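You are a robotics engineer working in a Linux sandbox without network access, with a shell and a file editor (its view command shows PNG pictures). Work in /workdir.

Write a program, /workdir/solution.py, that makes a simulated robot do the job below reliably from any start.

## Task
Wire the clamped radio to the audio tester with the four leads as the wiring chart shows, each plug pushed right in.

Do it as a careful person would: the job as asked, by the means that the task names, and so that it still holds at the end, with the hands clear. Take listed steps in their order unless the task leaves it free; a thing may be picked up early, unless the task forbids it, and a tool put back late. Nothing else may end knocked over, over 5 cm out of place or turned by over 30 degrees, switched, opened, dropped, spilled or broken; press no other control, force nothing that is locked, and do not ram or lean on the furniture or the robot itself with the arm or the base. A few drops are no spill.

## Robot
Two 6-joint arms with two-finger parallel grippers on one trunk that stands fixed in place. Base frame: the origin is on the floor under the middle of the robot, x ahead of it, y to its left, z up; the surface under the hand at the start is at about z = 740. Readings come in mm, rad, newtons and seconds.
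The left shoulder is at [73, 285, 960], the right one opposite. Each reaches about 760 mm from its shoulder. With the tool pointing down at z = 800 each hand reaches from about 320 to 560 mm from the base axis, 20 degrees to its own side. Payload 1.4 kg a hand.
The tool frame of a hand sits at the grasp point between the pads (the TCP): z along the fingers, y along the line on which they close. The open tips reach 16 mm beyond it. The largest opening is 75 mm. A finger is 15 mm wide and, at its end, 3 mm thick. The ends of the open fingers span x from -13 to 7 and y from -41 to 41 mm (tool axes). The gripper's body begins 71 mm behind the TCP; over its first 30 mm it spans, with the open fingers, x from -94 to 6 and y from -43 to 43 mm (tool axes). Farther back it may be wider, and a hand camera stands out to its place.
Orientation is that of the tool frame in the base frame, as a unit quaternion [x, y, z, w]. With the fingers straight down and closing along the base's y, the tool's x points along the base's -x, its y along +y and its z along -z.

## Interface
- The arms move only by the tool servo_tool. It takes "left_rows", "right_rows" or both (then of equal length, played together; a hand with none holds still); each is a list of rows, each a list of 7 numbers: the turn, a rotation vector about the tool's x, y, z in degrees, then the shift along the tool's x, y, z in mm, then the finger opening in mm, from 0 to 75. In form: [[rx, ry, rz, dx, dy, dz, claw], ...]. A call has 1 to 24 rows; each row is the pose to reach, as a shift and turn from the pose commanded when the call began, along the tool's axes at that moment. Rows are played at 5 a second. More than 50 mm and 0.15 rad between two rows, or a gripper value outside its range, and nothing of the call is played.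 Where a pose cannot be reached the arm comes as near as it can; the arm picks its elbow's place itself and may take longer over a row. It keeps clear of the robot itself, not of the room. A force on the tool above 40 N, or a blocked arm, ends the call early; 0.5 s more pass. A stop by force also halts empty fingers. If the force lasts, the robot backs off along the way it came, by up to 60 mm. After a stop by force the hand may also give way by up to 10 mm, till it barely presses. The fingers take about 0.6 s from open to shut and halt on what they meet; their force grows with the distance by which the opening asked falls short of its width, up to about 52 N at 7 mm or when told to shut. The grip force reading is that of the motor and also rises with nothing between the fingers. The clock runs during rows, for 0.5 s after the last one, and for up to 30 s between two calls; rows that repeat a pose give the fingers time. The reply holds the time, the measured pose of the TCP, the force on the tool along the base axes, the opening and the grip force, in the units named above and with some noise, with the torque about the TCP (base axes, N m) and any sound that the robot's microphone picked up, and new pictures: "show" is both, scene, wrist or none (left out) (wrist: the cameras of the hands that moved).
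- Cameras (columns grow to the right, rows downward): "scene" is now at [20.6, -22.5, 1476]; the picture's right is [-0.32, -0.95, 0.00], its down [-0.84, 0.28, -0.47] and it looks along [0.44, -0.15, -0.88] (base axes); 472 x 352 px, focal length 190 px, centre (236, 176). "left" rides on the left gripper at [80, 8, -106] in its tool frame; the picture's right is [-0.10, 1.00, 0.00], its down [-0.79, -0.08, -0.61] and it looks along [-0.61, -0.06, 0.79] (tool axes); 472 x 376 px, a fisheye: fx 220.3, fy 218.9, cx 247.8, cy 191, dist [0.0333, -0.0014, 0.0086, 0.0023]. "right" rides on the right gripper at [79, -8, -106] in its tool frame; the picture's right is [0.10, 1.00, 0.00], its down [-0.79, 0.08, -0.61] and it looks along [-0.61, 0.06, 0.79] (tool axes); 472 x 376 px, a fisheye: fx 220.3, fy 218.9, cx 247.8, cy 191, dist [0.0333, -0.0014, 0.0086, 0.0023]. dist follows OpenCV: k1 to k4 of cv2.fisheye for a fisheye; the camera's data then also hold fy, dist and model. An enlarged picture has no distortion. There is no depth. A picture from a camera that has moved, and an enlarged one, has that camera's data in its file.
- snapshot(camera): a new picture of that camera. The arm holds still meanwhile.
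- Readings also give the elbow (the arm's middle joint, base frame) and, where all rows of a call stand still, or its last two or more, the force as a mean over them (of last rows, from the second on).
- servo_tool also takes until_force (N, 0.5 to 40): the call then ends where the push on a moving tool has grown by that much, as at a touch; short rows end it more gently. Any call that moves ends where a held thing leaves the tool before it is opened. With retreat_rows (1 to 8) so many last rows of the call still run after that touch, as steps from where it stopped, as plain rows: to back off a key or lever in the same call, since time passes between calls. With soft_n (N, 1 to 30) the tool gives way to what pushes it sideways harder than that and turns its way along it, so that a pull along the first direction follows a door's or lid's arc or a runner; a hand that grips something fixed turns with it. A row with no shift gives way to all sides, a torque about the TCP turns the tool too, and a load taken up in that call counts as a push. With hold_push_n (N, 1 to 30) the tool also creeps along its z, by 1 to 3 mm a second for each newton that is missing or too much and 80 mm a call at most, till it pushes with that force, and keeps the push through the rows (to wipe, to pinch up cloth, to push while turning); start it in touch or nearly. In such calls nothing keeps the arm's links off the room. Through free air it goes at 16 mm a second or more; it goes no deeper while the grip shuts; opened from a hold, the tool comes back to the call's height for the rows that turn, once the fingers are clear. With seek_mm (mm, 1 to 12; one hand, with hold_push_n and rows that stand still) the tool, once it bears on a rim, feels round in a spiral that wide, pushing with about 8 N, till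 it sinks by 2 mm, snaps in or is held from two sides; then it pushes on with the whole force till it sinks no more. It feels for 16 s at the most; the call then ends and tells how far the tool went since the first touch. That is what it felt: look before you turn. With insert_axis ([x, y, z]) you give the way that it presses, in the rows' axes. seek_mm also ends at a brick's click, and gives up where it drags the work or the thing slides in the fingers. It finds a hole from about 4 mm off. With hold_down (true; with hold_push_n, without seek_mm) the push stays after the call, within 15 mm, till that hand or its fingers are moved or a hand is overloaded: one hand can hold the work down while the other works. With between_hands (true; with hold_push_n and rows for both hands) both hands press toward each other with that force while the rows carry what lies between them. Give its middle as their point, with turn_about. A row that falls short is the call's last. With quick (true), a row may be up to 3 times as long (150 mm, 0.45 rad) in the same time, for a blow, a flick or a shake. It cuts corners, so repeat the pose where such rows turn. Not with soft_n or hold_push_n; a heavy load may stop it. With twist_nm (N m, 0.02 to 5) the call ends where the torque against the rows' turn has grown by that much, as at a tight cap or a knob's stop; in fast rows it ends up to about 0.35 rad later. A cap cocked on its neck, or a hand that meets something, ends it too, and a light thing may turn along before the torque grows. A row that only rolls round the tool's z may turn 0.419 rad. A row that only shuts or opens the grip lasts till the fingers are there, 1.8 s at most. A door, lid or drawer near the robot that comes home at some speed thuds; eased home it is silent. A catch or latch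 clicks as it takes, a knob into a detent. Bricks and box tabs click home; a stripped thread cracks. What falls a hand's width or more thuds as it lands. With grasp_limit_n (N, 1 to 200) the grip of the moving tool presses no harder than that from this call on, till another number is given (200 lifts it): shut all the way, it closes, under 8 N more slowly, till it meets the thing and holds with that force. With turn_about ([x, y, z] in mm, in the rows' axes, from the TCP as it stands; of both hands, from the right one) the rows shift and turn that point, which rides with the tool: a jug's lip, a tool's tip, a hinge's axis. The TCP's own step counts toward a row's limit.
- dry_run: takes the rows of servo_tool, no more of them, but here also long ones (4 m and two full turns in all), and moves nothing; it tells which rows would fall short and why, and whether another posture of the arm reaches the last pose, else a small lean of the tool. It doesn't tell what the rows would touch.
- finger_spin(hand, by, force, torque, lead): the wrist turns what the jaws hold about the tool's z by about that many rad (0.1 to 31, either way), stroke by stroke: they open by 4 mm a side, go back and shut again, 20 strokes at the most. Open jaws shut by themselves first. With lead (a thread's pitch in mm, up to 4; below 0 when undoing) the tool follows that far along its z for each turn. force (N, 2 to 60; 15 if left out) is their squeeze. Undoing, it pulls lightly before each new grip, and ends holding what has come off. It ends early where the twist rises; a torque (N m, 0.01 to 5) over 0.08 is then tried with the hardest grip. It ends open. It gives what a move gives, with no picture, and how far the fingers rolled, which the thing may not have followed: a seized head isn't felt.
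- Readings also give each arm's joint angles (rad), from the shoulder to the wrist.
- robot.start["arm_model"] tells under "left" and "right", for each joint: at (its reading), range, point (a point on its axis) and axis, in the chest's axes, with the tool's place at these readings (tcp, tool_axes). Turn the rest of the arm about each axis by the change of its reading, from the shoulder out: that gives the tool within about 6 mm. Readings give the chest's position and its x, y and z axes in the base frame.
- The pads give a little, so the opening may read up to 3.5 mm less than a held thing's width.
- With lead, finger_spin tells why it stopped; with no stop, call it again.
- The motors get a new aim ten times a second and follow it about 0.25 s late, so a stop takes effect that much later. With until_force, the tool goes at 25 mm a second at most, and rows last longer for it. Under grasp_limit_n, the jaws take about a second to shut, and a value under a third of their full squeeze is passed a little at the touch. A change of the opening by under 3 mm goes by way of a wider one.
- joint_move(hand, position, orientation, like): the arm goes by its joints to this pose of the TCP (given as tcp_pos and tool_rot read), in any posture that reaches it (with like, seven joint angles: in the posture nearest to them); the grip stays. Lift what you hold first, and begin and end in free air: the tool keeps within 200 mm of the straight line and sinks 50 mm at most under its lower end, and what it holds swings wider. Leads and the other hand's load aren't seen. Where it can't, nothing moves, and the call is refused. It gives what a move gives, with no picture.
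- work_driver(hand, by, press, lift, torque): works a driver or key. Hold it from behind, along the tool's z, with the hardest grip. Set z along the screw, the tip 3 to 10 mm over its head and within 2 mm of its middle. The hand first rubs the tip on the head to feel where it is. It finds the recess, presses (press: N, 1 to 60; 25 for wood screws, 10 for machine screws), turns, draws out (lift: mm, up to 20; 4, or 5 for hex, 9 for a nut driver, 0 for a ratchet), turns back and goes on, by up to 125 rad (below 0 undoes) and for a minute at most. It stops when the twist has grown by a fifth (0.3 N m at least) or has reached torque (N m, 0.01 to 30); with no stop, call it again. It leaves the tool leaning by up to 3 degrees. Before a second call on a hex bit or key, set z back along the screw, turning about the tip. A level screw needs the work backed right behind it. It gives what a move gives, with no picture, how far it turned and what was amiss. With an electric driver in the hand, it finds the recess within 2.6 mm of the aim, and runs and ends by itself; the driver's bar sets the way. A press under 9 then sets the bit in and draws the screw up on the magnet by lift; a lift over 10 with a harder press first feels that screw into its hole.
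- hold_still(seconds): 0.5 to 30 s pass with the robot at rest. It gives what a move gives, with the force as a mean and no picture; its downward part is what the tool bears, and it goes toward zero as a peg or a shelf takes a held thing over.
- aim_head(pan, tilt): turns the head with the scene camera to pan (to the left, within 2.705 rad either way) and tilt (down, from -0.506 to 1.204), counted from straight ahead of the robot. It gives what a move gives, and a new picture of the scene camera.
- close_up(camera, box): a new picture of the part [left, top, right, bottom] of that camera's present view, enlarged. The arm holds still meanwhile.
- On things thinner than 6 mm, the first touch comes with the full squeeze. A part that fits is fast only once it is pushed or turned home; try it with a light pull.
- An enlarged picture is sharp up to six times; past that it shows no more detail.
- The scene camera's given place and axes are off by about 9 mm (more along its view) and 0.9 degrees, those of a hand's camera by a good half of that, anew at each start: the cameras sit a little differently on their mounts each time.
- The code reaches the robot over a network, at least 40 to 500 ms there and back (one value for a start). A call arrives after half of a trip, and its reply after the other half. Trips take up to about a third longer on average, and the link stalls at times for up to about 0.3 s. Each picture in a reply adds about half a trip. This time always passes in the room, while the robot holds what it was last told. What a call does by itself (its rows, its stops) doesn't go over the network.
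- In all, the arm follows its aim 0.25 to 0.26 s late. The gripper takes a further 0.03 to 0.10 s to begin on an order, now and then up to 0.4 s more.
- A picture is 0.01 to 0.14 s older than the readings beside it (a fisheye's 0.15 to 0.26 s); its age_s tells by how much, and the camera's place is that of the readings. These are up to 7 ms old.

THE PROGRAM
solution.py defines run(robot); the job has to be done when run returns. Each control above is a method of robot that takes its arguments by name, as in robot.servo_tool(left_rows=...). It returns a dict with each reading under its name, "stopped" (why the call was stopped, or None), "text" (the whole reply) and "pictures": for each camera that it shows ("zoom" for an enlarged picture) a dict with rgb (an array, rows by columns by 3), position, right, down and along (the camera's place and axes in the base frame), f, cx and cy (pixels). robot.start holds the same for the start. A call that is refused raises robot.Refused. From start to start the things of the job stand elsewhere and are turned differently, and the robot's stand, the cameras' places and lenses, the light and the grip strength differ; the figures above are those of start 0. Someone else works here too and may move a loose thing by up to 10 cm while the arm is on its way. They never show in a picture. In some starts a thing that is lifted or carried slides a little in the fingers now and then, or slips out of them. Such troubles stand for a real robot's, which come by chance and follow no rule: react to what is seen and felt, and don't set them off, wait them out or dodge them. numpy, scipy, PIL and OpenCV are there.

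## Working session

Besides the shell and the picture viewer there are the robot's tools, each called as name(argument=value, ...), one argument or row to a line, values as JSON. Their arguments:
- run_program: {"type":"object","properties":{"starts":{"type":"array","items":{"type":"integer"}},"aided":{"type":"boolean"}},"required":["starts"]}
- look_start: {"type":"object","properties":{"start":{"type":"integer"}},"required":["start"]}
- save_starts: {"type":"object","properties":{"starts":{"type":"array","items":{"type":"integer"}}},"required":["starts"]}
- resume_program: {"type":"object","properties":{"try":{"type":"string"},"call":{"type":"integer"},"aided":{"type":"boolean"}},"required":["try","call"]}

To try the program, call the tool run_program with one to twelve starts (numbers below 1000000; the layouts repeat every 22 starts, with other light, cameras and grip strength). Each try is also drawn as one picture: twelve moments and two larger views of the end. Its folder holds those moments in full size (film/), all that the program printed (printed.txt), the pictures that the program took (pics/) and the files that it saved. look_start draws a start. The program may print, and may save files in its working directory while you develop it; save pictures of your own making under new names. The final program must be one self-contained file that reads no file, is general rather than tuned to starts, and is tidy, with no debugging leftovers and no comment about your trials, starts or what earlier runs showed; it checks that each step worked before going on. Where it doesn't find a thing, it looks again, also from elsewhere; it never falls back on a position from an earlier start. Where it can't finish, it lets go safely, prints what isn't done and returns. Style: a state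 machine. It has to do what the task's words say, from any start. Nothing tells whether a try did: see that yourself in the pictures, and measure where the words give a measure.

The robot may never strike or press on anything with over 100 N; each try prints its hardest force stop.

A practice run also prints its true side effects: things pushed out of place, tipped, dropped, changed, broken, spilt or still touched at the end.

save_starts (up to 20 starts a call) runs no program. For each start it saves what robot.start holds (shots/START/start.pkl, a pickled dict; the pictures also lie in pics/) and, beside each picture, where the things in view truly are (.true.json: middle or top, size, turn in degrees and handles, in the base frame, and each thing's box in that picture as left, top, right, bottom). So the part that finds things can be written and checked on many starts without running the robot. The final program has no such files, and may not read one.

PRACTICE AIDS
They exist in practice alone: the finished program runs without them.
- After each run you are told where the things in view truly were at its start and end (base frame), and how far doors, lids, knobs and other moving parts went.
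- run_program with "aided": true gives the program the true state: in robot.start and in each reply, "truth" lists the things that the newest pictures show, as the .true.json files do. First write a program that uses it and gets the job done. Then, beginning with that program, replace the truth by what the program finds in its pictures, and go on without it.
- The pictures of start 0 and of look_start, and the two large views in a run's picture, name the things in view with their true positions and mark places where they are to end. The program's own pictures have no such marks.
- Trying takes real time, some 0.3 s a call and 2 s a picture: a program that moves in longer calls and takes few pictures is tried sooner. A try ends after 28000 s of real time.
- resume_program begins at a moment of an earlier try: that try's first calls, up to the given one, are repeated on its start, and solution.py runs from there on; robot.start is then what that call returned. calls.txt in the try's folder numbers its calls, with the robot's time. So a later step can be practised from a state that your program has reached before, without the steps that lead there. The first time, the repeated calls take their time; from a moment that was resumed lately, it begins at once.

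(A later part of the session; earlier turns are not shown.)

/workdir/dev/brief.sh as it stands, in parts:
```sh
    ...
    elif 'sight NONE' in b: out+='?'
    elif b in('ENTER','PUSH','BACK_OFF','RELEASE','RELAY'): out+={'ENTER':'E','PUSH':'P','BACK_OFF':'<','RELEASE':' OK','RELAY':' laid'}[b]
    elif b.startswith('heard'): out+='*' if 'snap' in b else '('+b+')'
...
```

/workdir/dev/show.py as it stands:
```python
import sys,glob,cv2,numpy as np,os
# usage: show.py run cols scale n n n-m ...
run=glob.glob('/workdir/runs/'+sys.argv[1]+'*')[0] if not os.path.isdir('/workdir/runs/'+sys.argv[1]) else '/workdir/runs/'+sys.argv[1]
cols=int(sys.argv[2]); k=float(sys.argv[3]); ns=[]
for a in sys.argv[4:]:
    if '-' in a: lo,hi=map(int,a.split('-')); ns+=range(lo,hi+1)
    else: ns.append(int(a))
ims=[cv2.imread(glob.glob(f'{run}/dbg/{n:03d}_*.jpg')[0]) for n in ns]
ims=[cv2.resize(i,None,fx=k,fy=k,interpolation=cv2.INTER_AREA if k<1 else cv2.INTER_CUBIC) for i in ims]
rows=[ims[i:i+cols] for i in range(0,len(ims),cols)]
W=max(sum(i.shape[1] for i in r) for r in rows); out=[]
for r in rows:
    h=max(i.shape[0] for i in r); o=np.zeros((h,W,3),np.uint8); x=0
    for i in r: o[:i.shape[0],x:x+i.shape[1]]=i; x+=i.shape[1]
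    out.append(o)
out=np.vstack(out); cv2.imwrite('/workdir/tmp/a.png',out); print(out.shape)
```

run_program(
  starts=[332,339,350,329,354,355,356,357,358,359,360,362],
  aided=true,
)

```text
start 332: the program ran to its end; ended at 614 s after 371 calls; force stops 0; side effects: none; picture: runs/050_start332/film.png
truly, at the start (base frame, mm): black lead middle [365.0, 266.0, 737.0]; black plug middle [538.0, 225.0, 747.0], turned -114.0 degrees; black plug middle [514.0, 170.0, 747.0], turned -113.0 degrees; red lead middle [284.0, -184.0, 743.0]; red plug middle [264.0, 69.0, 747.0], turned 4.0 degrees; red plug middle [303.0, -438.0, 747.0], turned -176.0 degrees; yellow lead middle [379.0, -231.0, 743.0]; yellow plug middle [336.0, -18.0, 747.0], turned 11.0 degrees; yellow plug middle [417.0, -444.0, 747.0], turned -176.0 degrees; white lead middle [398.0, -205.0, 744.0]; white plug middle [411.0, -33.0, 747.0], turned 0.0 degrees; white plug middle [361.0, -372.0, 747.0], turned 164.0 degrees
truly, at the end (base frame, mm): black lead middle [321.0, -153.0, 760.0]; black plug middle [447.0, -323.0, 786.0], turned -90.0 degrees; black plug middle [447.0, 11.0, 786.0], turned -90.0 degrees; red lead middle [331.0, -107.0, 758.0]; red plug middle [437.0, 53.0, 786.0], turned -90.0 degrees; red plug middle [436.0, -239.0, 785.0], turned -90.0 degrees; yellow lead middle [339.0, -172.0, 758.0]; yellow plug middle [439.0, -73.0, 786.0], turned -90.0 degrees; yellow plug middle [439.0, -281.0, 786.0], turned -90.0 degrees; white lead middle [356.0, -111.0, 763.0]; white plug middle [439.0, -31.0, 786.0], turned -90.0 degrees; white plug middle [439.0, -197.0, 786.0], turned -90.0 degrees

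start 339: the program ran to its end; ended at 962 s after 523 calls; force stops 0; side effects: none; picture: runs/050_start339/film.png
truly, at the start (base frame, mm): black lead middle [338.0, 168.0, 742.0]; black plug middle [489.0, 263.0, 747.0], turned -68.0 degrees; black plug middle [512.0, 207.0, 747.0], turned -68.0 degrees; red lead middle [273.0, -181.0, 743.0]; red plug middle [291.0, 73.0, 747.0], turned -4.0 degrees; red plug middle [256.0, -435.0, 747.0], turned 176.0 degrees; yellow lead middle [361.0, -219.0, 743.0]; yellow plug middle [350.0, -3.0, 747.0], turned 3.0 degrees; yellow plug middle [371.0, -436.0, 747.0], turned -177.0 degrees; white lead middle [412.0, -75.0, 743.0]; white plug middle [426.0, 96.0, 747.0], turned -5.0 degrees; white plug middle [397.0, -246.0, 747.0], turned 175.0 degrees; top tool cabinet drawer middle [557.0, 750.0, 872.0], slid to 0.0 (shut 0.0, open 375.0)
truly, at the end (base frame, mm): black lead middle [340.0, -89.0, 772.0]; black plug middle [447.0, 61.0, 786.0], turned -90.0 degrees; black plug middle [447.0, -273.0, 786.0], turned 120.0 degrees; red lead middle [329.0, -32.0, 755.0]; red plug middle [436.0, 103.0, 785.0], turned -91.0 degrees; red plug middle [436.0, -189.0, 785.0], turned -90.0 degrees; yellow lead middle [343.0, -137.0, 760.0]; yellow plug middle [439.0, -23.0, 786.0], turned -90.0 degrees; yellow plug middle [439.0, -231.0, 786.0], turned -90.0 degrees; white lead middle [357.0, -64.0, 762.0]; white plug middle [439.0, 19.0, 786.0], turned -89.0 degrees; white plug middle [439.0, -147.0, 786.0], turned -90.0 degrees
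truly, parts that move: top tool cabinet drawer slides from 0 (shut) to 375 (open) mm: 0 at the start, 0 to 0 on the way, 0 at the end
APPROACH: the plug is not seen from close by
APPROACH: the plug is not seen from close by
TUG: no cable is between the fingers
TUG: no cable is between the fingers
CARRY: the plug is not seen in the fingers

start 350: the program ran to its end; ended at 703 s after 464 calls; force stops 0; side effects: none; picture: runs/050_start350/film.png
truly, at the start (base frame, mm): black lead middle [366.0, 297.0, 741.0]; black plug middle [535.0, 240.0, 747.0], turned -118.0 degrees; black plug middle [506.0, 187.0, 747.0], turned -118.0 degrees; red lead middle [422.0, -190.0, 744.0]; red plug middle [470.0, 56.0, 747.0], turned -5.0 degrees; red plug middle [381.0, -439.0, 747.0], turned 169.0 degrees; yellow lead middle [400.0, -134.0, 743.0]; yellow plug middle [380.0, 82.0, 747.0], turned 5.0 degrees; yellow plug middle [419.0, -350.0, 748.0], turned -175.0 degrees; white lead middle [438.0, -74.0, 743.0]; white plug middle [431.0, 95.0, 747.0], turned -5.0 degrees; white plug middle [449.0, -244.0, 747.0], turned 176.0 degrees
truly, at the end (base frame, mm): black lead middle [382.0, -106.0, 766.0]; black plug middle [497.0, 61.0, 786.0], turned -90.0 degrees; black plug middle [496.0, -273.0, 786.0], turned -90.0 degrees; red lead middle [391.0, -67.0, 755.0]; red plug middle [486.0, 103.0, 785.0], turned -90.0 degrees; red plug middle [486.0, -189.0, 785.0], turned -90.0 degrees; yellow lead middle [386.0, -121.0, 759.0]; yellow plug middle [489.0, -23.0, 786.0], turned -90.0 degrees; yellow plug middle [489.0, -231.0, 786.0], turned -90.0 degrees; white lead middle [407.0, -64.0, 762.0]; white plug middle [489.0, 19.0, 786.0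], turned -90.0 degrees; white plug middle [489.0, -147.0, 786.0], turned -90.0 degrees
BACK_OFF: the plug does not go in

start 329: the program ran to its end; ended at 829 s after 417 calls; force stops 0; side effects: none; picture: runs/050_start329/film.png
truly, at the start (base frame, mm): black lead middle [463.0, 184.0, 742.0]; black plug middle [638.0, 151.0, 747.0], turned -110.0 degrees; black plug middle [617.0, 95.0, 747.0], turned -110.0 degrees; red lead middle [338.0, -186.0, 743.0]; red plug middle [334.0, 68.0, 747.0], turned 1.0 degrees; red plug middle [341.0, -441.0, 747.0], turned -179.0 degrees; yellow lead middle [381.0, -212.0, 743.0]; yellow plug middle [366.0, 4.0, 747.0], turned 4.0 degrees; yellow plug middle [395.0, -429.0, 747.0], turned -176.0 degrees; white lead middle [460.0, -259.0, 743.0]; white plug middle [447.0, -88.0, 747.0], turned 4.0 degrees; white plug middle [473.0, -431.0, 747.0], turned -176.0 degrees
truly, at the end (base frame, mm): black lead middle [384.0, -205.0, 766.0]; black plug middle [497.0, -39.0, 786.0], turned -90.0 degrees; black plug middle [497.0, -373.0, 786.0], turned -90.0 degrees; red lead middle [375.0, -138.0, 758.0]; red plug middle [487.0, 3.0, 786.0], turned -90.0 degrees; red plug middle [486.0, -289.0, 785.0], turned -90.0 degrees; yellow lead middle [386.0, -222.0, 760.0]; yellow plug middle [489.0, -123.0, 786.0], turned -90.0 degrees; yellow plug middle [489.0, -331.0, 786.0], turned -90.0 degrees; white lead middle [406.0, -162.0, 762.0]; white plug middle [489.0, -81.0, 786.0], turned -90.0 degrees; white plug middle [489.0, -247.0, 786.0], turned -90.0 degrees
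GRASP: the fingers do not get down to the plug
GRASP: the fingers do not get down to the plug

start 354: the program ran to its end; ended at 794 s after 480 calls; force stops 1, the hardest at 40 N; side effects: none; picture: runs/050_start354/film.png
truly, at the start (base frame, mm): black lead middle [365.0, 266.0, 737.0]; black plug middle [538.0, 225.0, 747.0], turned -114.0 degrees; black plug middle [514.0, 170.0, 747.0], turned -113.0 degrees; red lead middle [284.0, -184.0, 743.0]; red plug middle [264.0, 69.0, 747.0], turned 4.0 degrees; red plug middle [303.0, -438.0, 747.0], turned -176.0 degrees; yellow lead middle [379.0, -231.0, 743.0]; yellow plug middle [336.0, -18.0, 747.0], turned 11.0 degrees; yellow plug middle [417.0, -444.0, 747.0], turned -176.0 degrees; white lead middle [398.0, -205.0, 744.0]; white plug middle [411.0, -33.0, 747.0], turned 0.0 degrees; white plug middle [361.0, -372.0, 747.0], turned 164.0 degrees; wiring chart middle [755.0, -69.0, 913.0], turned -80.0 degrees
truly, at the end (base frame, mm): black lead middle [330.0, -157.0, 764.0]; black plug middle [447.0, 11.0, 786.0], turned -90.0 degrees; black plug middle [447.0, -323.0, 786.0], turned -90.0 degrees; red lead middle [327.0, -98.0, 757.0]; red plug middle [437.0, 53.0, 786.0], turned -89.0 degrees; red plug middle [437.0, -239.0, 785.0], turned -90.0 degrees; yellow lead middle [338.0, -175.0, 759.0]; yellow plug middle [439.0, -73.0, 786.0], turned -90.0 degrees; yellow plug middle [439.0, -281.0, 786.0], turned -90.0 degrees; white lead middle [355.0, -112.0, 768.0]; white plug middle [439.0, -31.0, 786.0], turned -90.0 degrees; white plug middle [439.0, -197.0, 786.0], turned -90.0 degrees
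GRASP: the fingers do not get down to the plug

start 355: the program ran to its end; ended at 964 s after 484 calls; force stops 0; side effects: none; picture: runs/050_start355/film.png
truly, at the start (base frame, mm): black lead middle [527.0, 297.0, 740.0]; black plug middle [695.0, 237.0, 747.0], turned -119.0 degrees; black plug middle [666.0, 185.0, 747.0], turned -119.0 degrees; red lead middle [414.0, -85.0, 743.0]; red plug middle [397.0, 166.0, 747.0], turned 2.0 degrees; red plug middle [419.0, -335.0, 747.0], turned 176.0 degrees; yellow lead middle [412.0, -199.0, 744.0]; yellow plug middle [432.0, 15.0, 747.0], turned 2.0 degrees; yellow plug middle [395.0, -415.0, 747.0], turned 175.0 degrees; white lead middle [376.0, -115.0, 743.0]; white plug middle [379.0, 57.0, 747.0], turned -1.0 degrees; white plug middle [373.0, -287.0, 747.0], turned 179.0 degrees; top tool cabinet drawer middle [557.0, 750.0, 872.0], slid to 0.0 (shut 0.0, open 375.0)
truly, at the end (base frame, mm): black lead middle [324.0, -102.0, 762.0]; black plug middle [447.0, 61.0, 786.0], turned -90.0 degrees; black plug middle [447.0, -273.0, 786.0], turned 136.0 degrees; red lead middle [339.0, -49.0, 755.0]; red plug middle [436.0, 103.0, 785.0], turned -90.0 degrees; red plug middle [437.0, -189.0, 786.0], turned -90.0 degrees; yellow lead middle [362.0, -111.0, 776.0]; yellow plug middle [439.0, -23.0, 786.0], turned -90.0 degrees; yellow plug middle [439.0, -231.0, 786.0], turned -91.0 degrees; white lead middle [357.0, -61.0, 762.0]; white plug middle [439.0, 19.0, 786.0], turned -90.0 degrees; white plug middle [439.0, -147.0, 786.0], turned -90.0 degrees
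truly, parts that move: top tool cabinet drawer slides from 0 (shut) to 375 (open) mm: 0 at the start, 0 to 0 on the way, 0 at the end
TUG: the cable is not seen

start 356: the program ran to its end; ended at 608 s after 364 calls; force stops 0; side effects: none; picture: runs/050_start356/film.png
truly, at the start (base frame, mm): black lead middle [526.0, 100.0, 742.0]; black plug middle [671.0, 143.0, 747.0], turned -55.0 degrees; black plug middle [706.0, 94.0, 747.0], turned -55.0 degrees; red lead middle [302.0, -268.0, 743.0]; red plug middle [292.0, -14.0, 747.0], turned 3.0 degrees; red plug middle [314.0, -523.0, 747.0], turned -177.0 degrees; yellow lead middle [327.0, -158.0, 743.0]; yellow plug middle [333.0, 59.0, 747.0], turned -2.0 degrees; yellow plug middle [321.0, -375.0, 747.0], turned 177.0 degrees; white lead middle [413.0, -260.0, 743.0]; white plug middle [420.0, -88.0, 747.0], turned -2.0 degrees; white plug middle [406.0, -432.0, 747.0], turned 178.0 degrees; top tool cabinet drawer middle [557.0, 650.0, 872.0], slid to 0.0 (shut 0.0, open 375.0); second tool cabinet drawer middle [557.0, 650.0, 779.0], slid to 0.0 (shut 0.0, open 375.0)
truly, at the end (base frame, mm): black lead middle [336.0, -197.0, 771.0]; black plug middle [447.0, -39.0, 786.0], turned -90.0 degrees; black plug middle [447.0, -373.0, 786.0], turned -90.0 degrees; red lead middle [340.0, -164.0, 761.0]; red plug middle [437.0, 3.0, 785.0], turned -90.0 degrees; red plug middle [437.0, -289.0, 786.0], turned -90.0 degrees; yellow lead middle [335.0, -223.0, 761.0]; yellow plug middle [439.0, -123.0, 786.0], turned -90.0 degrees; yellow plug middle [439.0, -331.0, 786.0], turned -90.0 degrees; white lead middle [355.0, -163.0, 765.0]; white plug middle [439.0, -81.0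, 786.0], turned -90.0 degrees; white plug middle [439.0, -247.0, 785.0], turned -90.0 degrees
truly, parts that move: top tool cabinet drawer slides from 0 (shut) to 375 (open) mm: 0 at the start, 0 to 0 on the way, 0 at the end; second tool cabinet drawer slides from 0 (shut) to 375 (open) mm: 0 at the start, 0 to 0 on the way, 0 at the end

start 357: the program ran to its end; ended at 596 s after 339 calls; force stops 0; side effects: none; picture: runs/050_start357/film.png
truly, at the start (base frame, mm): black lead middle [353.0, 54.0, 742.0]; black plug middle [524.0, 105.0, 747.0], turned -83.0 degrees; black plug middle [531.0, 45.0, 747.0], turned -83.0 degrees; red lead middle [380.0, -304.0, 743.0]; red plug middle [354.0, -51.0, 747.0], turned 6.0 degrees; red plug middle [409.0, -557.0, 747.0], turned -174.0 degrees; yellow lead middle [448.0, -211.0, 743.0]; yellow plug middle [432.0, 6.0, 747.0], turned 4.0 degrees; yellow plug middle [467.0, -427.0, 747.0], turned -173.0 degrees; white lead middle [410.0, -255.0, 743.0]; white plug middle [403.0, -84.0, 747.0], turned 0.0 degrees; white plug middle [441.0, -424.0, 747.0], turned -164.0 degrees; top tool cabinet drawer middle [607.0, 600.0, 872.0], slid to 0.0 (shut 0.0, open 375.0); second tool cabinet drawer middle [607.0, 600.0, 779.0], slid to 0.0 (shut 0.0, open 375.0)
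truly, at the end (base frame, mm): black lead middle [370.0, -255.0, 760.0]; black plug middle [497.0, -423.0, 786.0], turned -90.0 degrees; black plug middle [497.0, -89.0, 786.0], turned -90.0 degrees; red lead middle [399.0, -217.0, 758.0]; red plug middle [486.0, -47.0, 785.0], turned -90.0 degrees; red plug middle [486.0, -339.0, 785.0], turned -90.0 degrees; yellow lead middle [386.0, -267.0, 760.0]; yellow plug middle [489.0, -173.0, 786.0], turned -90.0 degrees; yellow plug middle [489.0, -381.0, 786.0], turned -90.0 degrees; white lead middle [402.0, -211.0, 774.0]; white plug middle [489.0, -131.0, 785.0], turned -90.0 degrees; white plug middle [489.0, -297.0, 786.0], turned -90.0 degrees
truly, parts that move: top tool cabinet drawer slides from 0 (shut) to 375 (open) mm: 0 at the start, 0 to 0 on the way, 0 at the end; second tool cabinet drawer slides from 0 (shut) to 375 (open) mm: 0 at the start, 0 to 0 on the way, 0 at the end

start 358: the program ran to its end; ended at 643 s after 376 calls; force stops 0; side effects: none; picture: runs/050_start358/film.png
truly, at the start (base frame, mm): black lead middle [397.0, 163.0, 742.0]; black plug middle [549.0, 191.0, 747.0], turned -63.0 degrees; black plug middle [576.0, 138.0, 747.0], turned -63.0 degrees; red lead middle [431.0, -196.0, 743.0]; red plug middle [419.0, 59.0, 747.0], turned 3.0 degrees; red plug middle [444.0, -450.0, 747.0], turned -177.0 degrees; yellow lead middle [361.0, -264.0, 743.0]; yellow plug middle [321.0, -51.0, 747.0], turned 11.0 degrees; yellow plug middle [401.0, -478.0, 747.0], turned -169.0 degrees; white lead middle [350.0, -109.0, 743.0]; white plug middle [315.0, 60.0, 747.0], turned 12.0 degrees; white plug middle [385.0, -277.0, 747.0], turned -168.0 degrees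; wiring chart middle [736.0, -235.0, 913.0], turned -97.0 degrees; top tool cabinet drawer middle [557.0, 700.0, 872.0], slid to 0.0 (shut 0.0, open 375.0); second tool cabinet drawer middle [557.0, 700.0, 779.0], slid to 0.0 (shut 0.0, open 375.0)
truly, at the end (base frame, mm): black lead middle [355.0, -182.0, 770.0]; black plug middle [447.0, 11.0, 786.0], turned -90.0 degrees; black plug middle [447.0, -323.0, 786.0], turned -90.0 degrees; red lead middle [325.0, -92.0, 757.0]; red plug middle [437.0, 53.0, 786.0], turned -90.0 degrees; red plug middle [437.0, -239.0, 786.0], turned -90.0 degrees; yellow lead middle [344.0, -192.0, 756.0]; yellow plug middle [439.0, -73.0, 786.0], turned -90.0 degrees; yellow plug middle [439.0, -281.0, 786.0], turned -90.0 degrees; white lead middle [356.0, -110.0, 765.0]; white plug middle [439.0, -31.0, 786.0], turned -90.0 degrees; white plug middle [439.0, -197.0, 786.0], turned -90.0 degrees
truly, parts that move: top tool cabinet drawer slides from 0 (shut) to 375 (open) mm: 0 at the start, 0 to 0 on the way, 0 at the end; second tool cabinet drawer slides from 0 (shut) to 375 (open) mm: 0 at the start, 0 to 0 on the way, 0 at the end

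start 359: the program ran to its end; ended at 556 s after 329 calls; force stops 0; side effects: none; picture: runs/050_start359/film.png
truly, at the start (base frame, mm): black lead middle [397.0, 47.0, 742.0]; black plug middle [556.0, 127.0, 747.0], turned -73.0 degrees; black plug middle [574.0, 70.0, 747.0], turned -73.0 degrees; red lead middle [318.0, -306.0, 743.0]; red plug middle [339.0, -52.0, 747.0], turned -4.0 degrees; red plug middle [303.0, -561.0, 747.0], turned -178.0 degrees; yellow lead middle [459.0, -256.0, 743.0]; yellow plug middle [458.0, -39.0, 747.0], turned 0.0 degrees; yellow plug middle [460.0, -473.0, 747.0], turned -180.0 degrees; white lead middle [364.0, -300.0, 743.0]; white plug middle [406.0, -134.0, 747.0], turned -14.0 degrees; white plug middle [321.0, -467.0, 747.0], turned 166.0 degrees; top tool cabinet drawer middle [607.0, 600.0, 872.0], slid to 0.0 (shut 0.0, open 375.0); second tool cabinet drawer middle [607.0, 600.0, 779.0], slid to 0.0 (shut 0.0, open 375.0)
truly, at the end (base frame, mm): black lead middle [370.0, -253.0, 761.0]; black plug middle [497.0, -423.0, 786.0], turned -90.0 degrees; black plug middle [497.0, -89.0, 786.0], turned -90.0 degrees; red lead middle [374.0, -193.0, 758.0]; red plug middle [486.0, -47.0, 785.0], turned -90.0 degrees; red plug middle [487.0, -339.0, 785.0], turned -90.0 degrees; yellow lead middle [385.0, -273.0, 760.0]; yellow plug middle [489.0, -173.0, 786.0], turned -90.0 degrees; yellow plug middle [489.0, -381.0, 785.0], turned -90.0 degrees; white lead middle [404.0, -210.0, 770.0]; white plug middle [489.0, -131.0, 786.0], turned -90.0 degrees; white plug middle [489.0, -297.0, 786.0], turned -90.0 degrees
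truly, parts that move: top tool cabinet drawer slides from 0 (shut) to 375 (open) mm: 0 at the start, 0 to 0 on the way, 0 at the end; second tool cabinet drawer slides from 0 (shut) to 375 (open) mm: 0 at the start, 0 to 0 on the way, 0 at the end

start 360: the program ran to its end; ended at 615 s after 361 calls; force stops 0; side effects: none; picture: runs/050_start360/film.png
truly, at the start (base frame, mm): black lead middle [300.0, 129.0, 742.0]; black plug middle [454.0, 163.0, 747.0], turned -63.0 degrees; black plug middle [481.0, 109.0, 747.0], turned -63.0 degrees; red lead middle [261.0, -234.0, 743.0]; red plug middle [294.0, 19.0, 747.0], turned -7.0 degrees; red plug middle [228.0, -486.0, 747.0], turned 173.0 degrees; yellow lead middle [362.0, -144.0, 743.0]; yellow plug middle [388.0, 71.0, 747.0], turned -7.0 degrees; yellow plug middle [335.0, -359.0, 747.0], turned 173.0 degrees; white lead middle [410.0, -213.0, 743.0]; white plug middle [399.0, -41.0, 747.0], turned 4.0 degrees; white plug middle [422.0, -385.0, 747.0], turned -176.0 degrees
truly, at the end (base frame, mm): black lead middle [330.0, -204.0, 766.0]; black plug middle [447.0, -39.0, 786.0], turned -90.0 degrees; black plug middle [447.0, -373.0, 786.0], turned -90.0 degrees; red lead middle [324.0, -140.0, 759.0]; red plug middle [437.0, 3.0, 786.0], turned -90.0 degrees; red plug middle [437.0, -289.0, 786.0], turned -90.0 degrees; yellow lead middle [336.0, -222.0, 760.0]; yellow plug middle [439.0, -123.0, 786.0], turned -90.0 degrees; yellow plug middle [438.0, -331.0, 786.0], turned -90.0 degrees; white lead middle [356.0, -160.0, 763.0]; white plug middle [439.0, -81.0, 785.0], turned -90.0 degrees; white plug middle [439.0, -247.0, 786.0], turned -90.0 degrees

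start 362: the program ran to its end; ended at 845 s after 480 calls; force stops 0; side effects: none; picture: runs/050_start362/film.png
truly, at the start (base frame, mm): black lead middle [503.0, 85.0, 742.0]; black plug middle [681.0, 92.0, 747.0], turned -98.0 degrees; black plug middle [673.0, 33.0, 747.0], turned -97.0 degrees; red lead middle [316.0, -256.0, 743.0]; red plug middle [296.0, -2.0, 747.0], turned 4.0 degrees; red plug middle [335.0, -510.0, 747.0], turned -176.0 degrees; yellow lead middle [453.0, -193.0, 743.0]; yellow plug middle [445.0, 24.0, 747.0], turned 2.0 degrees; yellow plug middle [461.0, -410.0, 747.0], turned -179.0 degrees; white lead middle [471.0, -370.0, 743.0]; white plug middle [475.0, -198.0, 747.0], turned -2.0 degrees; white plug middle [461.0, -541.0, 747.0], turned 175.0 degrees; top tool cabinet drawer middle [607.0, 600.0, 872.0], slid to 0.0 (shut 0.0, open 375.0); second tool cabinet drawer middle [607.0, 600.0, 779.0], slid to 0.0 (shut 0.0, open 375.0)
truly, at the end (base frame, mm): black lead middle [373.0, -254.0, 759.0]; black plug middle [497.0, -423.0, 786.0], turned -90.0 degrees; black plug middle [497.0, -89.0, 786.0], turned -90.0 degrees; red lead middle [374.0, -191.0, 757.0]; red plug middle [486.0, -47.0, 785.0], turned -90.0 degrees; red plug middle [487.0, -339.0, 785.0], turned -90.0 degrees; yellow lead middle [399.0, -264.0, 760.0]; yellow plug middle [489.0, -173.0, 786.0], turned -90.0 degrees; yellow plug middle [489.0, -381.0, 786.0], turned -90.0 degrees; white lead middle [406.0, -215.0, 763.0]; white plug middle [489.0, -131.0, 786.0], turned -90.0 degrees; white plug middle [489.0, -297.0, 786.0], turned -90.0 degrees
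truly, parts that move: top tool cabinet drawer slides from 0 (shut) to 375 (open) mm: 0 at the start, 0 to 0 on the way, 0 at the end; second tool cabinet drawer slides from 0 (shut) to 375 (open) mm: 0 at the start, 0 to 0 on the way, 0 at the end
```

```bash
cd /workdir; cp -r dev/parts dev/parts_050; sed -i "s/elif b in('ENTER','PUSH','BACK_OFF','RELEASE','RELAY'): out+={/elif b in('ENTER','PUSH','BACK_OFF','RELEASE','RELAY','REGRIP','SEAT'): out+={'REGRIP':'G','SEAT':'S',/" dev/brief.sh; bash dev/brief.sh 050_start339; bash dev/brief.sh 050_start350; bash dev/brief.sh 050_start354;  bash dev/brief.sh 050_start355; python3 dev/t_jam.py 050
```

```text
== 050_start339
25.0 [9] white right -> tester lean 20 roll 0 at [ 388.6 -238.2] -96 |bbb h...E.P*.S. OK
84.4 [20] tug white left [391.7  31.4] by [ 12.2 -68.9] | shut 3.2 4.6
134.6 [23] tug white right [306.2 -83.7] by [-12.2 -68.9] |~ shut 3.5 2.5
176.5 [25] yellow right -> tester lean 25 roll 0 at [ 357.1 -425.7] -90 |bbb h....E.P*.S. OK
237.7 [37] white right -> radio lean 35 roll 0 at [378.1   6.3] 48 |bbb h...E.P*.S. OK
297.5 [48] yellow right -> radio lean 35 roll 0 at [333.1  27.3] 90 |b~bb h...E.P*.S~. OK
361.8 [59] red right -> radio lean 35 roll 0 at [289.6  84.3] 84 |bbb h~...E.P*.S. OK
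422.1 [70] red right -> tester lean 25 roll 0 at [ 244.6 -311.7] -90 |bbb h...E.P*.S. OK
479.6 [81] black left -> radio lean 35 roll 0 at [484.6 268.8] 24 |bb~b h...E.P.*.S. OK
544.4 [93] black left -> tester RELAY lean 25 roll -7 spot [ 264.6 -225.2] -74 at [505.6 211.8] 24 |bbb laid
589.4 [97] black left -> tester RELAY lean 35 roll 0 spot [374.6 -75.2] 0 at [ 274.6 -184.2] -90 |~~~B !!approach the plug is not seen from close by
626.2 [99] black left -> tester RELAY lean 25 roll 0 spot [374.6 -75.2] 0 at [ 274.6 -184.2] -90 |~~~B !!approach the plug is not seen from close by
663.5 [101] tug black left [307.8  25.2] by [ 19.1 108.3] | shut 2.0 0.2 !!tug no cable is between the fingers
695.9 [103] tug black left [297.6  18.7] by [ 26.  147.7] | shut 2.2 0.1 !!tug no cable is between the fingers
729.3 [105] tug black right [324.   32.7] by [ 19.1 108.3] | shut 3.0 3.3
768.7 [107] black left -> tester RELAY lean 35 roll 0 spot [374.6 -75.2] 0 at [ 291.1 -100.2] -96 |~~~b~~~b~~~b~~~b laid
853.4 [112] black right -> tester lean 30 roll 7 at [385.6 -59.7] -30 |bbbb H !!carry the plug is not seen in the fingers [note] [note]
895.1 [118] black right -> tester lean 25 roll 0 at [ 330.1 -304.2] -60 |bbb h~...E.P [stop].* [stop].S [stop]. [stop].. OK b1.0 w1.0 r1.0 w1.0 y1.0 r1.0 y1.0 b1.0
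959.5 END seated 8 rounds 24 calls 523 pics 205 real 1560 cpu 269
== 050_start350
20.8 [7] white right -> tester lean 20 roll 0 at [ 440.1 -237.6] -96 |~b~bb h~....E.P*.S. OK
84.3 [19] yellow right -> tester lean 25 roll 0 at [ 408.6 -345.6] -84 |bbb h....E.P*.S. OK
143.9 [31] yellow right -> radio lean 35 roll 0 at [375.6  93.9] 90 |bbbb h...E.P*.S. OK
204.9 [43] white right -> radio lean 20 roll -7 at [428.1 113.4] 84 |bbbb h......E.<. h......E.<. h...E.P*.S. OK
301.1 [73] red left -> radio lean 30 roll -21 at [435.6  53.4] 48 |bb~~~bb~~~b shut 17.6 12.1 h...E.P*.S. OK
377.0 [87] red right -> tester lean 25 roll 0 at [ 369.6 -335.1] -90 |bbb h...E.P*.S. OK
431.1 [98] black left -> radio lean 35 roll 7 at [524.1 257.4] -30 |~bbb h.....E~.<~. h.....E.<. h....E.<. !!back_off the plug does not go in
529.4 [125] black left -> radio lean 35 roll 0 at [384.6 140.4] -42 |bbb h~~.~...E.P*~.S. OK
595.0 [137] black left -> tester RELAY lean 35 roll 0 spot [421.6 -82.1] 0 at [494.1 200.4] -12 |bbb laid
634.7 [141] black right -> tester lean 25 roll 0 at [419.1 -93.6] -36 |bbb h...E.P. [stop].* [stop].S [stop]. [stop].. OK b1.0 b1.0 r1.0 r1.0 w1.0 w1.0 y1.0 y1.0
701.1 END seated 8 rounds 12 calls 464 pics 205 real 1346 cpu 174
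== 050_start354
20.9 [4] white right -> tester lean 25 roll 0 at [ 356.9 -375. ] -102 |~b~~~b~~~b h...E.P*.S. OK
101.7 [15] white right -> radio lean 40 roll -21 at [418.4  13.5] 42 |~~~b~~~b [stop]b shut 16.6 9.1 h~....E.P*.S. OK
184.2 [27] yellow right -> tester lean 25 roll 0 at [ 412.4 -448.5] -84 |bb~b h...E.P*.S. OK
244.3 [38] yellow right -> radio lean 20 roll -21 at [334.4   1.5] 126 |~~~b~~~b~~~b~~~b~~~b~~~b~~~b !!grasp the fingers do not get down to the plug
348.5 [46] yellow right -> radio lean 20 roll -21 at [335.9   9. ] 126 |~~~b~~~b~~~b shut 17.0 10.6 h...E~~.P*~~~.S. OK
450.9 [57] red right -> tester lean 30 roll 0 at [ 298.4 -447. ] -84 |~~~bb~b h~.~..E.P*.S. OK
521.9 [68] red right -> radio lean 35 roll 0 at [260.9  78. ] 90 |~~~b~~~b~~~b h....E.<. h.....E.P*.S. OK
628.5 [88] black left -> radio lean 20 roll 21 at [524.9 232.5] -24 |bbbb shut 17.3 10.9 h...E.P*.S. OK
693.0 [101] black left -> tester RELAY lean 35 roll 0 spot [375.9 133.5] 34 at [500.9 177. ] -24 |bbb laid
734.1 [105] black right -> tester lean 35 roll 0 at [379.4 148.5] 36 |bbb h...E.P*.S. OK r1.0 b1.0 r1.0 b1.0 w1.0 y1.0 w1.0 y1.0
791.8 END seated 8 rounds 12 calls 480 pics 214 real 1274 cpu 162
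== 050_start355
23.4 [4] tug yellow left [424.5 -49.1] by [-110.    0.] |~~~ !!tug the cable is not seen
77.0 [7] red right -> tester lean 30 roll 21 at [ 416.5 -325.3] -90 |~b~~~b~~~b shut 17.1 11.2 h....E.P*.S. OK
174.8 [19] red right -> radio lean 35 roll -14 at [392.5 175.7] 90 |~~bb~~~b shut 16.5 11.9~ h...E.<.~ h....E.<. h...E.P*.S. OK
308.2 [43] yellow right -> radio lean 35 roll -21 at [410.5  15.2] 60 |b~bb shut 16.8 10.7 h...E.<.~ h...E.P.*.S... OK
414.1 [63] yellow right -> tester lean 25 roll 0 at [ 394.  -343.3] -78 |bbb h...E.P*.S. OK
481.0 [74] white right -> radio lean 35 roll 0 at [374.5  58.7] 90 |~~~b~~~b~~~b h...E.P*.S. OK
581.1 [85] white right -> tester lean 25 roll 0 at [ 347.5 -211.3] -60 |~b~~bb h...E.P*.S. OK
654.1 [96] black left -> radio lean 35 roll 14 at [683.5 246.2] -24 |~~~b~~~bb~~~b h...E.P.*.S. OK
764.1 [109] tug black left [501.3 211.8] by [-187.9   68.4] | shut 3.4 1.6
799.9 [111] black left -> tester RELAY lean 35 roll 0 spot [ 295.  -244.3] -74 at [460.  259.7] -12 |~~~b~~~b~~~b laid
883.3 [115] black right -> tester lean 25 roll 0 at [ 308.5 -223.3] -72 |bbb h...E.P.* [stop].S [stop]. [stop].. OK b1.0 r1.0 w1.0 r1.0 y1.0 w1.0 y1.0 b1.0
958.3 END seated 8 rounds 13 calls 484 pics 213 real 1518 cpu 187
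red 24 first 24 second 0 third 0 none 0
yellow 24 first 19 second 5 third 0 none 0
white 24 first 23 second 1 third 0 none 0
black 24 first 18 second 5 third 1 none 0
true nose-down -1 6 first 6 later 0 none 0
true nose-down 0 7 first 6 later 1 none 0
true nose-down 1 6 first 6 later 0 none 0
true nose-down 3 2 first 0 later 2 none 0
true nose-down 4 2 first 0 later 2 none 0
true nose-down 5 1 first 0 later 1 none 0
050_start329 black left radio 30 0 12/0.1/3 | 19/1.8/4 * 31/-0.8/2 31/-0.3/2 RELEASE
050_start332 white right tester 25 0 3/0.3/-4 | 14/-0.1/-3 * 16/0.4/-1 B12 16/1.6/1 B12 16/1.6/1 16/0.2/0 RELEASE
050_start332 yellow right radio 20 -21 3/0.0/-5 | 10/0.4/-4 * 14/0.3/-2 15/0.7/0 RELEASE
050_start339 black left radio 35 0 12/0.3/4 | 19/2.4/5 * 32/-0.8/2 33/-0.4/2 RELEASE
050_start339 black right tester 25 0 9/1.2/5 | B10 12/3.6/8 * B11 29/-3.6/1 B12 30/-2.9/2 B12 30/-2.7/2 30/-0.5/3 RELEASE
050_start350 black right tester 25 0 12/0.5/0 | 30/-0.5/-1 B12 30/-2.8/-2 * B12 32/-2.8/-1 B12 32/-2.8/3 B12 32/-2.8/3 32/-0.6/3 RELEASE
050_start355 yellow right radio 35 -21 1/0.9/-5 | 8/0.8/-5 * 11/1.1/-4 12/1.2/-3 12/0.8/-3 12/1.0/-3 RELEASE
050_start355 black left radio 35 14 12/0.5/4 | 19/1.8/5 * 33/-0.9/2 33/-0.5/2 RELEASE
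050_start355 black right tester 25 0 10/0.9/3 | 18/2.1/3 * B12 29/-3.8/1 B12 29/-2.2/2 B12 30/-1.9/2 30/0.5/2 RELEASE
050_start357 yellow right radio 30 0 5/0.3/-2 | 12/0.1/-3 * 15/0.5/-2 15/0.1/-2 RELEASE
050_start360 yellow right radio 20 0 4/-0.1/-2 | 4/1.7/0 * 18/0.6/0 B12 17/1.8/2 17/0.8/0 RELEASE
050_start360 yellow right tester 25 0 2/-0.0/-4 | 12/-0.1/-3 * B12 15/3.5/1 B11 16/1.7/5 B11 16/1.6/5 16/-0.3/3 RELEASE
```

```bash
cd /workdir; for b in 029 030 031 034 050; do echo $b enter $(cat runs/${b}_start*/log.txt | grep -c "ENTER$") backoff $(cat runs/${b}_start*/log.txt | grep -c "BACK_OFF$") sightnone $(cat runs/${b}_start*/log.txt | grep -c "sight NONE") interrupted $(cat runs/${b}_start*/log.txt | grep -c "!!") sway $(cat runs/${b}_start*/log.txt | grep -c "sway"); done; awk '$1>=225 && $1<=290' runs/050_start350/log.txt | cut -c1-150; awk '$1>=455 && $1<=530' runs/050_start350/log.txt | cut -c1-150
```

```text
029 enter 104 backoff 8 sightnone 0 interrupted 7 sway 273
030 enter 109 backoff 13 sightnone 0 interrupted 4 sway 143
031 enter 127 backoff 31 sightnone 0 interrupted 20 sway 208
034 enter 113 backoff 17 sightnone 0 interrupted 12 sway 211
050 enter 111 backoff 15 sightnone 0 interrupted 10 sway 285
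 225.6   [45] bench  q 0.91 0.90 at [434.6 115.1 755.3] 88 rel [ -1.6   1.3 -19.5  -4.1  -0.1  -0.6]  true 432 103 747 yaw 85 tilt 90
 227.5   [46] bench  q 0.87 0.83 at [433.  115.5 754.8] 88 rel [-1.   1.6 -4.3 -4.3  0.2 -0.3]  true 432 103 747 yaw 85 tilt 90
 228.7   [47] bench  q 0.85 0.75 at [432.1 115.3 755.3] 88 rel [ 0.6 -0.2 -0.8 -5.1  0.  -0.2]  true 432 103 747 yaw 85 tilt 90
 231.5   shut 14.5 12.7
 234.6   gap 13.9
 237.6   [48] hand  q 0.73 0.74 at [396.5  35.7 835.9] 1 rel [ 2.5  0.2 -1.4 -7.   0.1  0. ] [ 1.8 -0.6] true 400 25 833 yaw -3 tilt 72
 239.1   [49] miss [-33.9  -4.2  16. ] tilt [ 0.1  6.  -3.9] true 439 17 804 yaw -3 tilt 87
 242.2   [50] miss [-10.3   7.7   6.4] tilt [ 1.  -0.2  0.7] true 463 26 792 yaw 1 tilt 93
 244.0   [51] miss [-5.6 -1.5 -3.9] tilt [-0.   0.7 -0.1] true 468 18 782 yaw 1 tilt 93
 245.9   [52] miss [-4.4 -1.1 -4.7] tilt [-0.1  0.4 -0.1] true 470 18 781 yaw 0 tilt 93
 247.4   [53] miss [-5.5 -0.  -4. ] tilt [-0.2  0.1  0. ] true 468 19 781 yaw 1 tilt 93
 248.8   [54] miss [-8.2 -1.2 -0.6] tilt [-0.2  0.2  0.1] true 465 17 785 yaw 1 tilt 93
 248.8 ENTER
 251.6   [55] miss [1.6 2.5 4. ] tilt [-0.  -0.2  0.5] true 475 21 789 yaw 1 tilt 93
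 251.6 BACK_OFF
 253.8   [56] miss [-13.2  -3.1  -2.7] tilt [-0.9  0.8  0.2] true 461 16 783 yaw 1 tilt 93
 255.7   [57] hand  q 0.67 0.76 at [395.3  33.6 838.8] 0 rel [ 2.   0.2 -1.1 -7.   0.   0.1] [ 1.4 -0.2] true 399 22 836 yaw -3 tilt 73
 257.2   [58] miss [-38.8  -4.5  19.5] tilt [-0.   6.4 -4. ] true 435 17 807 yaw -4 tilt 87
 261.4   [59] miss [-15.3   3.1  -2.1] tilt [0.7 1.  0.7] true 458 22 783 yaw 1 tilt 92
 263.2   [60] miss [-4.7 -0.8  3.7] tilt [ 0.2  0.1 -0.2] true 469 17 789 yaw 0 tilt 93
 264.8   [61] miss [-4.  -1.8  0.3] tilt [ 0.1 -0.2 -0.2] true 470 17 785 yaw 0 tilt 94
 266.4   [62] miss [-7.  -0.8 -0.1] tilt [-0.1  0.1  0. ] true 467 18 785 yaw 0 tilt 93
 267.8   [63] miss [-7.5 -0.7  0.1] tilt [-0.2 -0.  -0.1] true 467 18 785 yaw 0 tilt 93
 267.8 ENTER
 270.4   [64] miss [1.3 1.5 5. ] tilt [-0.1 -0.1  0.4] true 475 20 791 yaw 1 tilt 93
 270.4 BACK_OFF
 272.7   [65] miss [-14.4  -3.9  -1.9] tilt [-0.8  0.7 -0.2] true 460 15 785 yaw 0 tilt 93
 274.6   [66] hand  q 0.60 0.75 at [394.5  32.4 837.7] 0 rel [ 1.8  0.1 -1.1 -7.   0.   0.1] [ 1.2 -0.3] true 398 22 835 yaw -3 tilt 72
 275.9   [67] miss [-36.9  -4.4  23. ] tilt [ 0.9  6.5 -4.1] true 437 17 811 yaw -4 tilt 87
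 279.7   [68] miss [-9.8  5.7 -1.2] tilt [ 1.1 -0.4  0.2] true 464 24 784 yaw 1 tilt 94
 281.6   [69] miss [-4.7 -0.8 -1.9] tilt [-0.  -0.1 -0.2] true 470 19 783 yaw 0 tilt 93
 281.6 ENTER
 284.1   [70] miss [ 4.8  0.2 -0.9] tilt [-0.1 -0.1  0.2] true 479 19 784 yaw 0 tilt 93
 284.1 PUSH
 288.1   heard snap
 288.1   [71] miss [14.6  0.1 -0.7] tilt [ 0.2 -0.1 -0.1] true 489 19 785 yaw 0 tilt 92
 288.1 SEAT
 457.1   gap 14.1
 459.2   [102] hand  q 0.72 0.67 at [376.8  74.4 836.1] 0 rel [ 0.4 -0.4  1.5  7.   2.1  0.1] [-2.3  1.4] true 387 67 835 yaw -1 tilt 67
 461.0   [103] miss [-35.8   4.8  47.1] tilt [-1.2  0.5 -0.2] true 426 66 829 yaw 0 tilt 93
 465.0   [104] miss [-16.5  -4.6   8.6] tilt [-0.8 -1.5 -0.2] true 448 57 791 yaw 0 tilt 94
 466.8   [105] miss [-4.6  3.4 -2.6] tilt [ 0.5 -0.4  0.4] true 461 65 781 yaw 0 tilt 92
 468.6   [106] miss [-5.5  2.9 -3.2] tilt [ 0.4 -0.4  0.3] true 460 64 783 yaw 0 tilt 92
 470.0   [107] miss [-5.7  0.9  1.1] tilt [0.1 0.3 0. ] true 459 62 785 yaw 0 tilt 91
 470.0 ENTER
 475.1   sway
 475.1   [108] miss [ 4.2 -1.2 -0.7] tilt [ 1.1  1.5 -1.1] true 469 61 785 yaw -1 tilt 90
 475.1 BACK_OFF
 479.5   sway
 479.5   [109] miss [-16.   -0.4  -7.1] tilt [ 1.   3.2 -0.7] true 450 61 779 yaw -1 tilt 88
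 481.3   [110] hand  q 0.73 0.69 at [378.4  74.2 828.8] -0 rel [ 0.4 -0.3  1.9  7.   2.1  0.2] [-2.3  1.8] true 388 65 828 yaw -1 tilt 66
 483.1   [111] miss [-35.4   0.2  55.6] tilt [-1.4 -1.8 -0.7] true 427 62 837 yaw -1 tilt 94
 488.6   [112] miss [-18.7   0.1  -1.5] tilt [ 0.1 -0.6 -0.1] true 446 61 782 yaw 0 tilt 92
 490.6   [113] miss [-4.4  0.2  5.6] tilt [-0.5  0.   0.1] true 460 62 789 yaw 0 tilt 91
 492.0   [114] miss [-4.2  1.8  5.5] tilt [-0.2 -0.2  0.2] true 461 63 789 yaw 0 tilt 92
 493.4   [115] miss [-6.4  0.7  2.4] tilt [0.1 0.7 0.3] true 460 61 787 yaw 0 tilt 91
 493.4 ENTER
 496.9   [116] miss [ 1.6 -3.2 -4.8] tilt [ 1.   1.9 -1.5] true 467 59 781 yaw -1 tilt 90
 496.9 BACK_OFF
 499.0   [117] miss [-14.9  -0.2 -10.4] tilt [ 0.9  2.4 -1.2] true 451 62 775 yaw -1 tilt 89
 500.8   [118] hand  q 0.75 0.66 at [376.8  73.5 826.8] 0 rel [ 0.8 -0.3  1.4  7.   2.   0.2] [-1.9  1.3] true 386 64 826 yaw -1 tilt 66
 502.6   [119] miss [-34.6   2.2  57.1] tilt [-1.6 -2.5 -0.5] true 428 64 838 yaw -1 tilt 94
 507.9   [120] miss [-15.3  -2.1  -0.4] tilt [-0.2 -1.  -0.3] true 449 59 783 yaw 0 tilt 92
 509.6   [121] miss [-8.8  3.  -2.1] tilt [-0.   0.4  0.2] true 456 64 783 yaw 0 tilt 91
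 511.2   [122] miss [-6.   0.5 -1.2] tilt [-0.   0.3 -0. ] true 459 62 784 yaw 0 tilt 91
 511.2 ENTER
 514.5   [123] miss [ 3.2 -0.5 -1.9] tilt [ 1.   1.6 -0.9] true 468 61 784 yaw -1 tilt 90
 514.5 BACK_OFF
 517.2   [124] miss [-15.    2.9 -10.4] tilt [ 1.2  2.6 -0.3] true 450 64 776 yaw -1 tilt 89
 517.2 !! back_off Interrupted the plug does not go in
 517.2 RECOVER
 522.7   stopped in row 10 (left hand): the force on the tool changed by as much as 
 529.4 [125] JOB black left -> radio cost 47.3 lean 35 roll 0 at [384.6 140.4] -42 true 396 123 747 yaw -41 tilt 90
```

```bash
cd /workdir; python3 dev/show.py 050_start350 3 1 103 107 108 116 122 123
```

```text
(944, 1416, 3)
```

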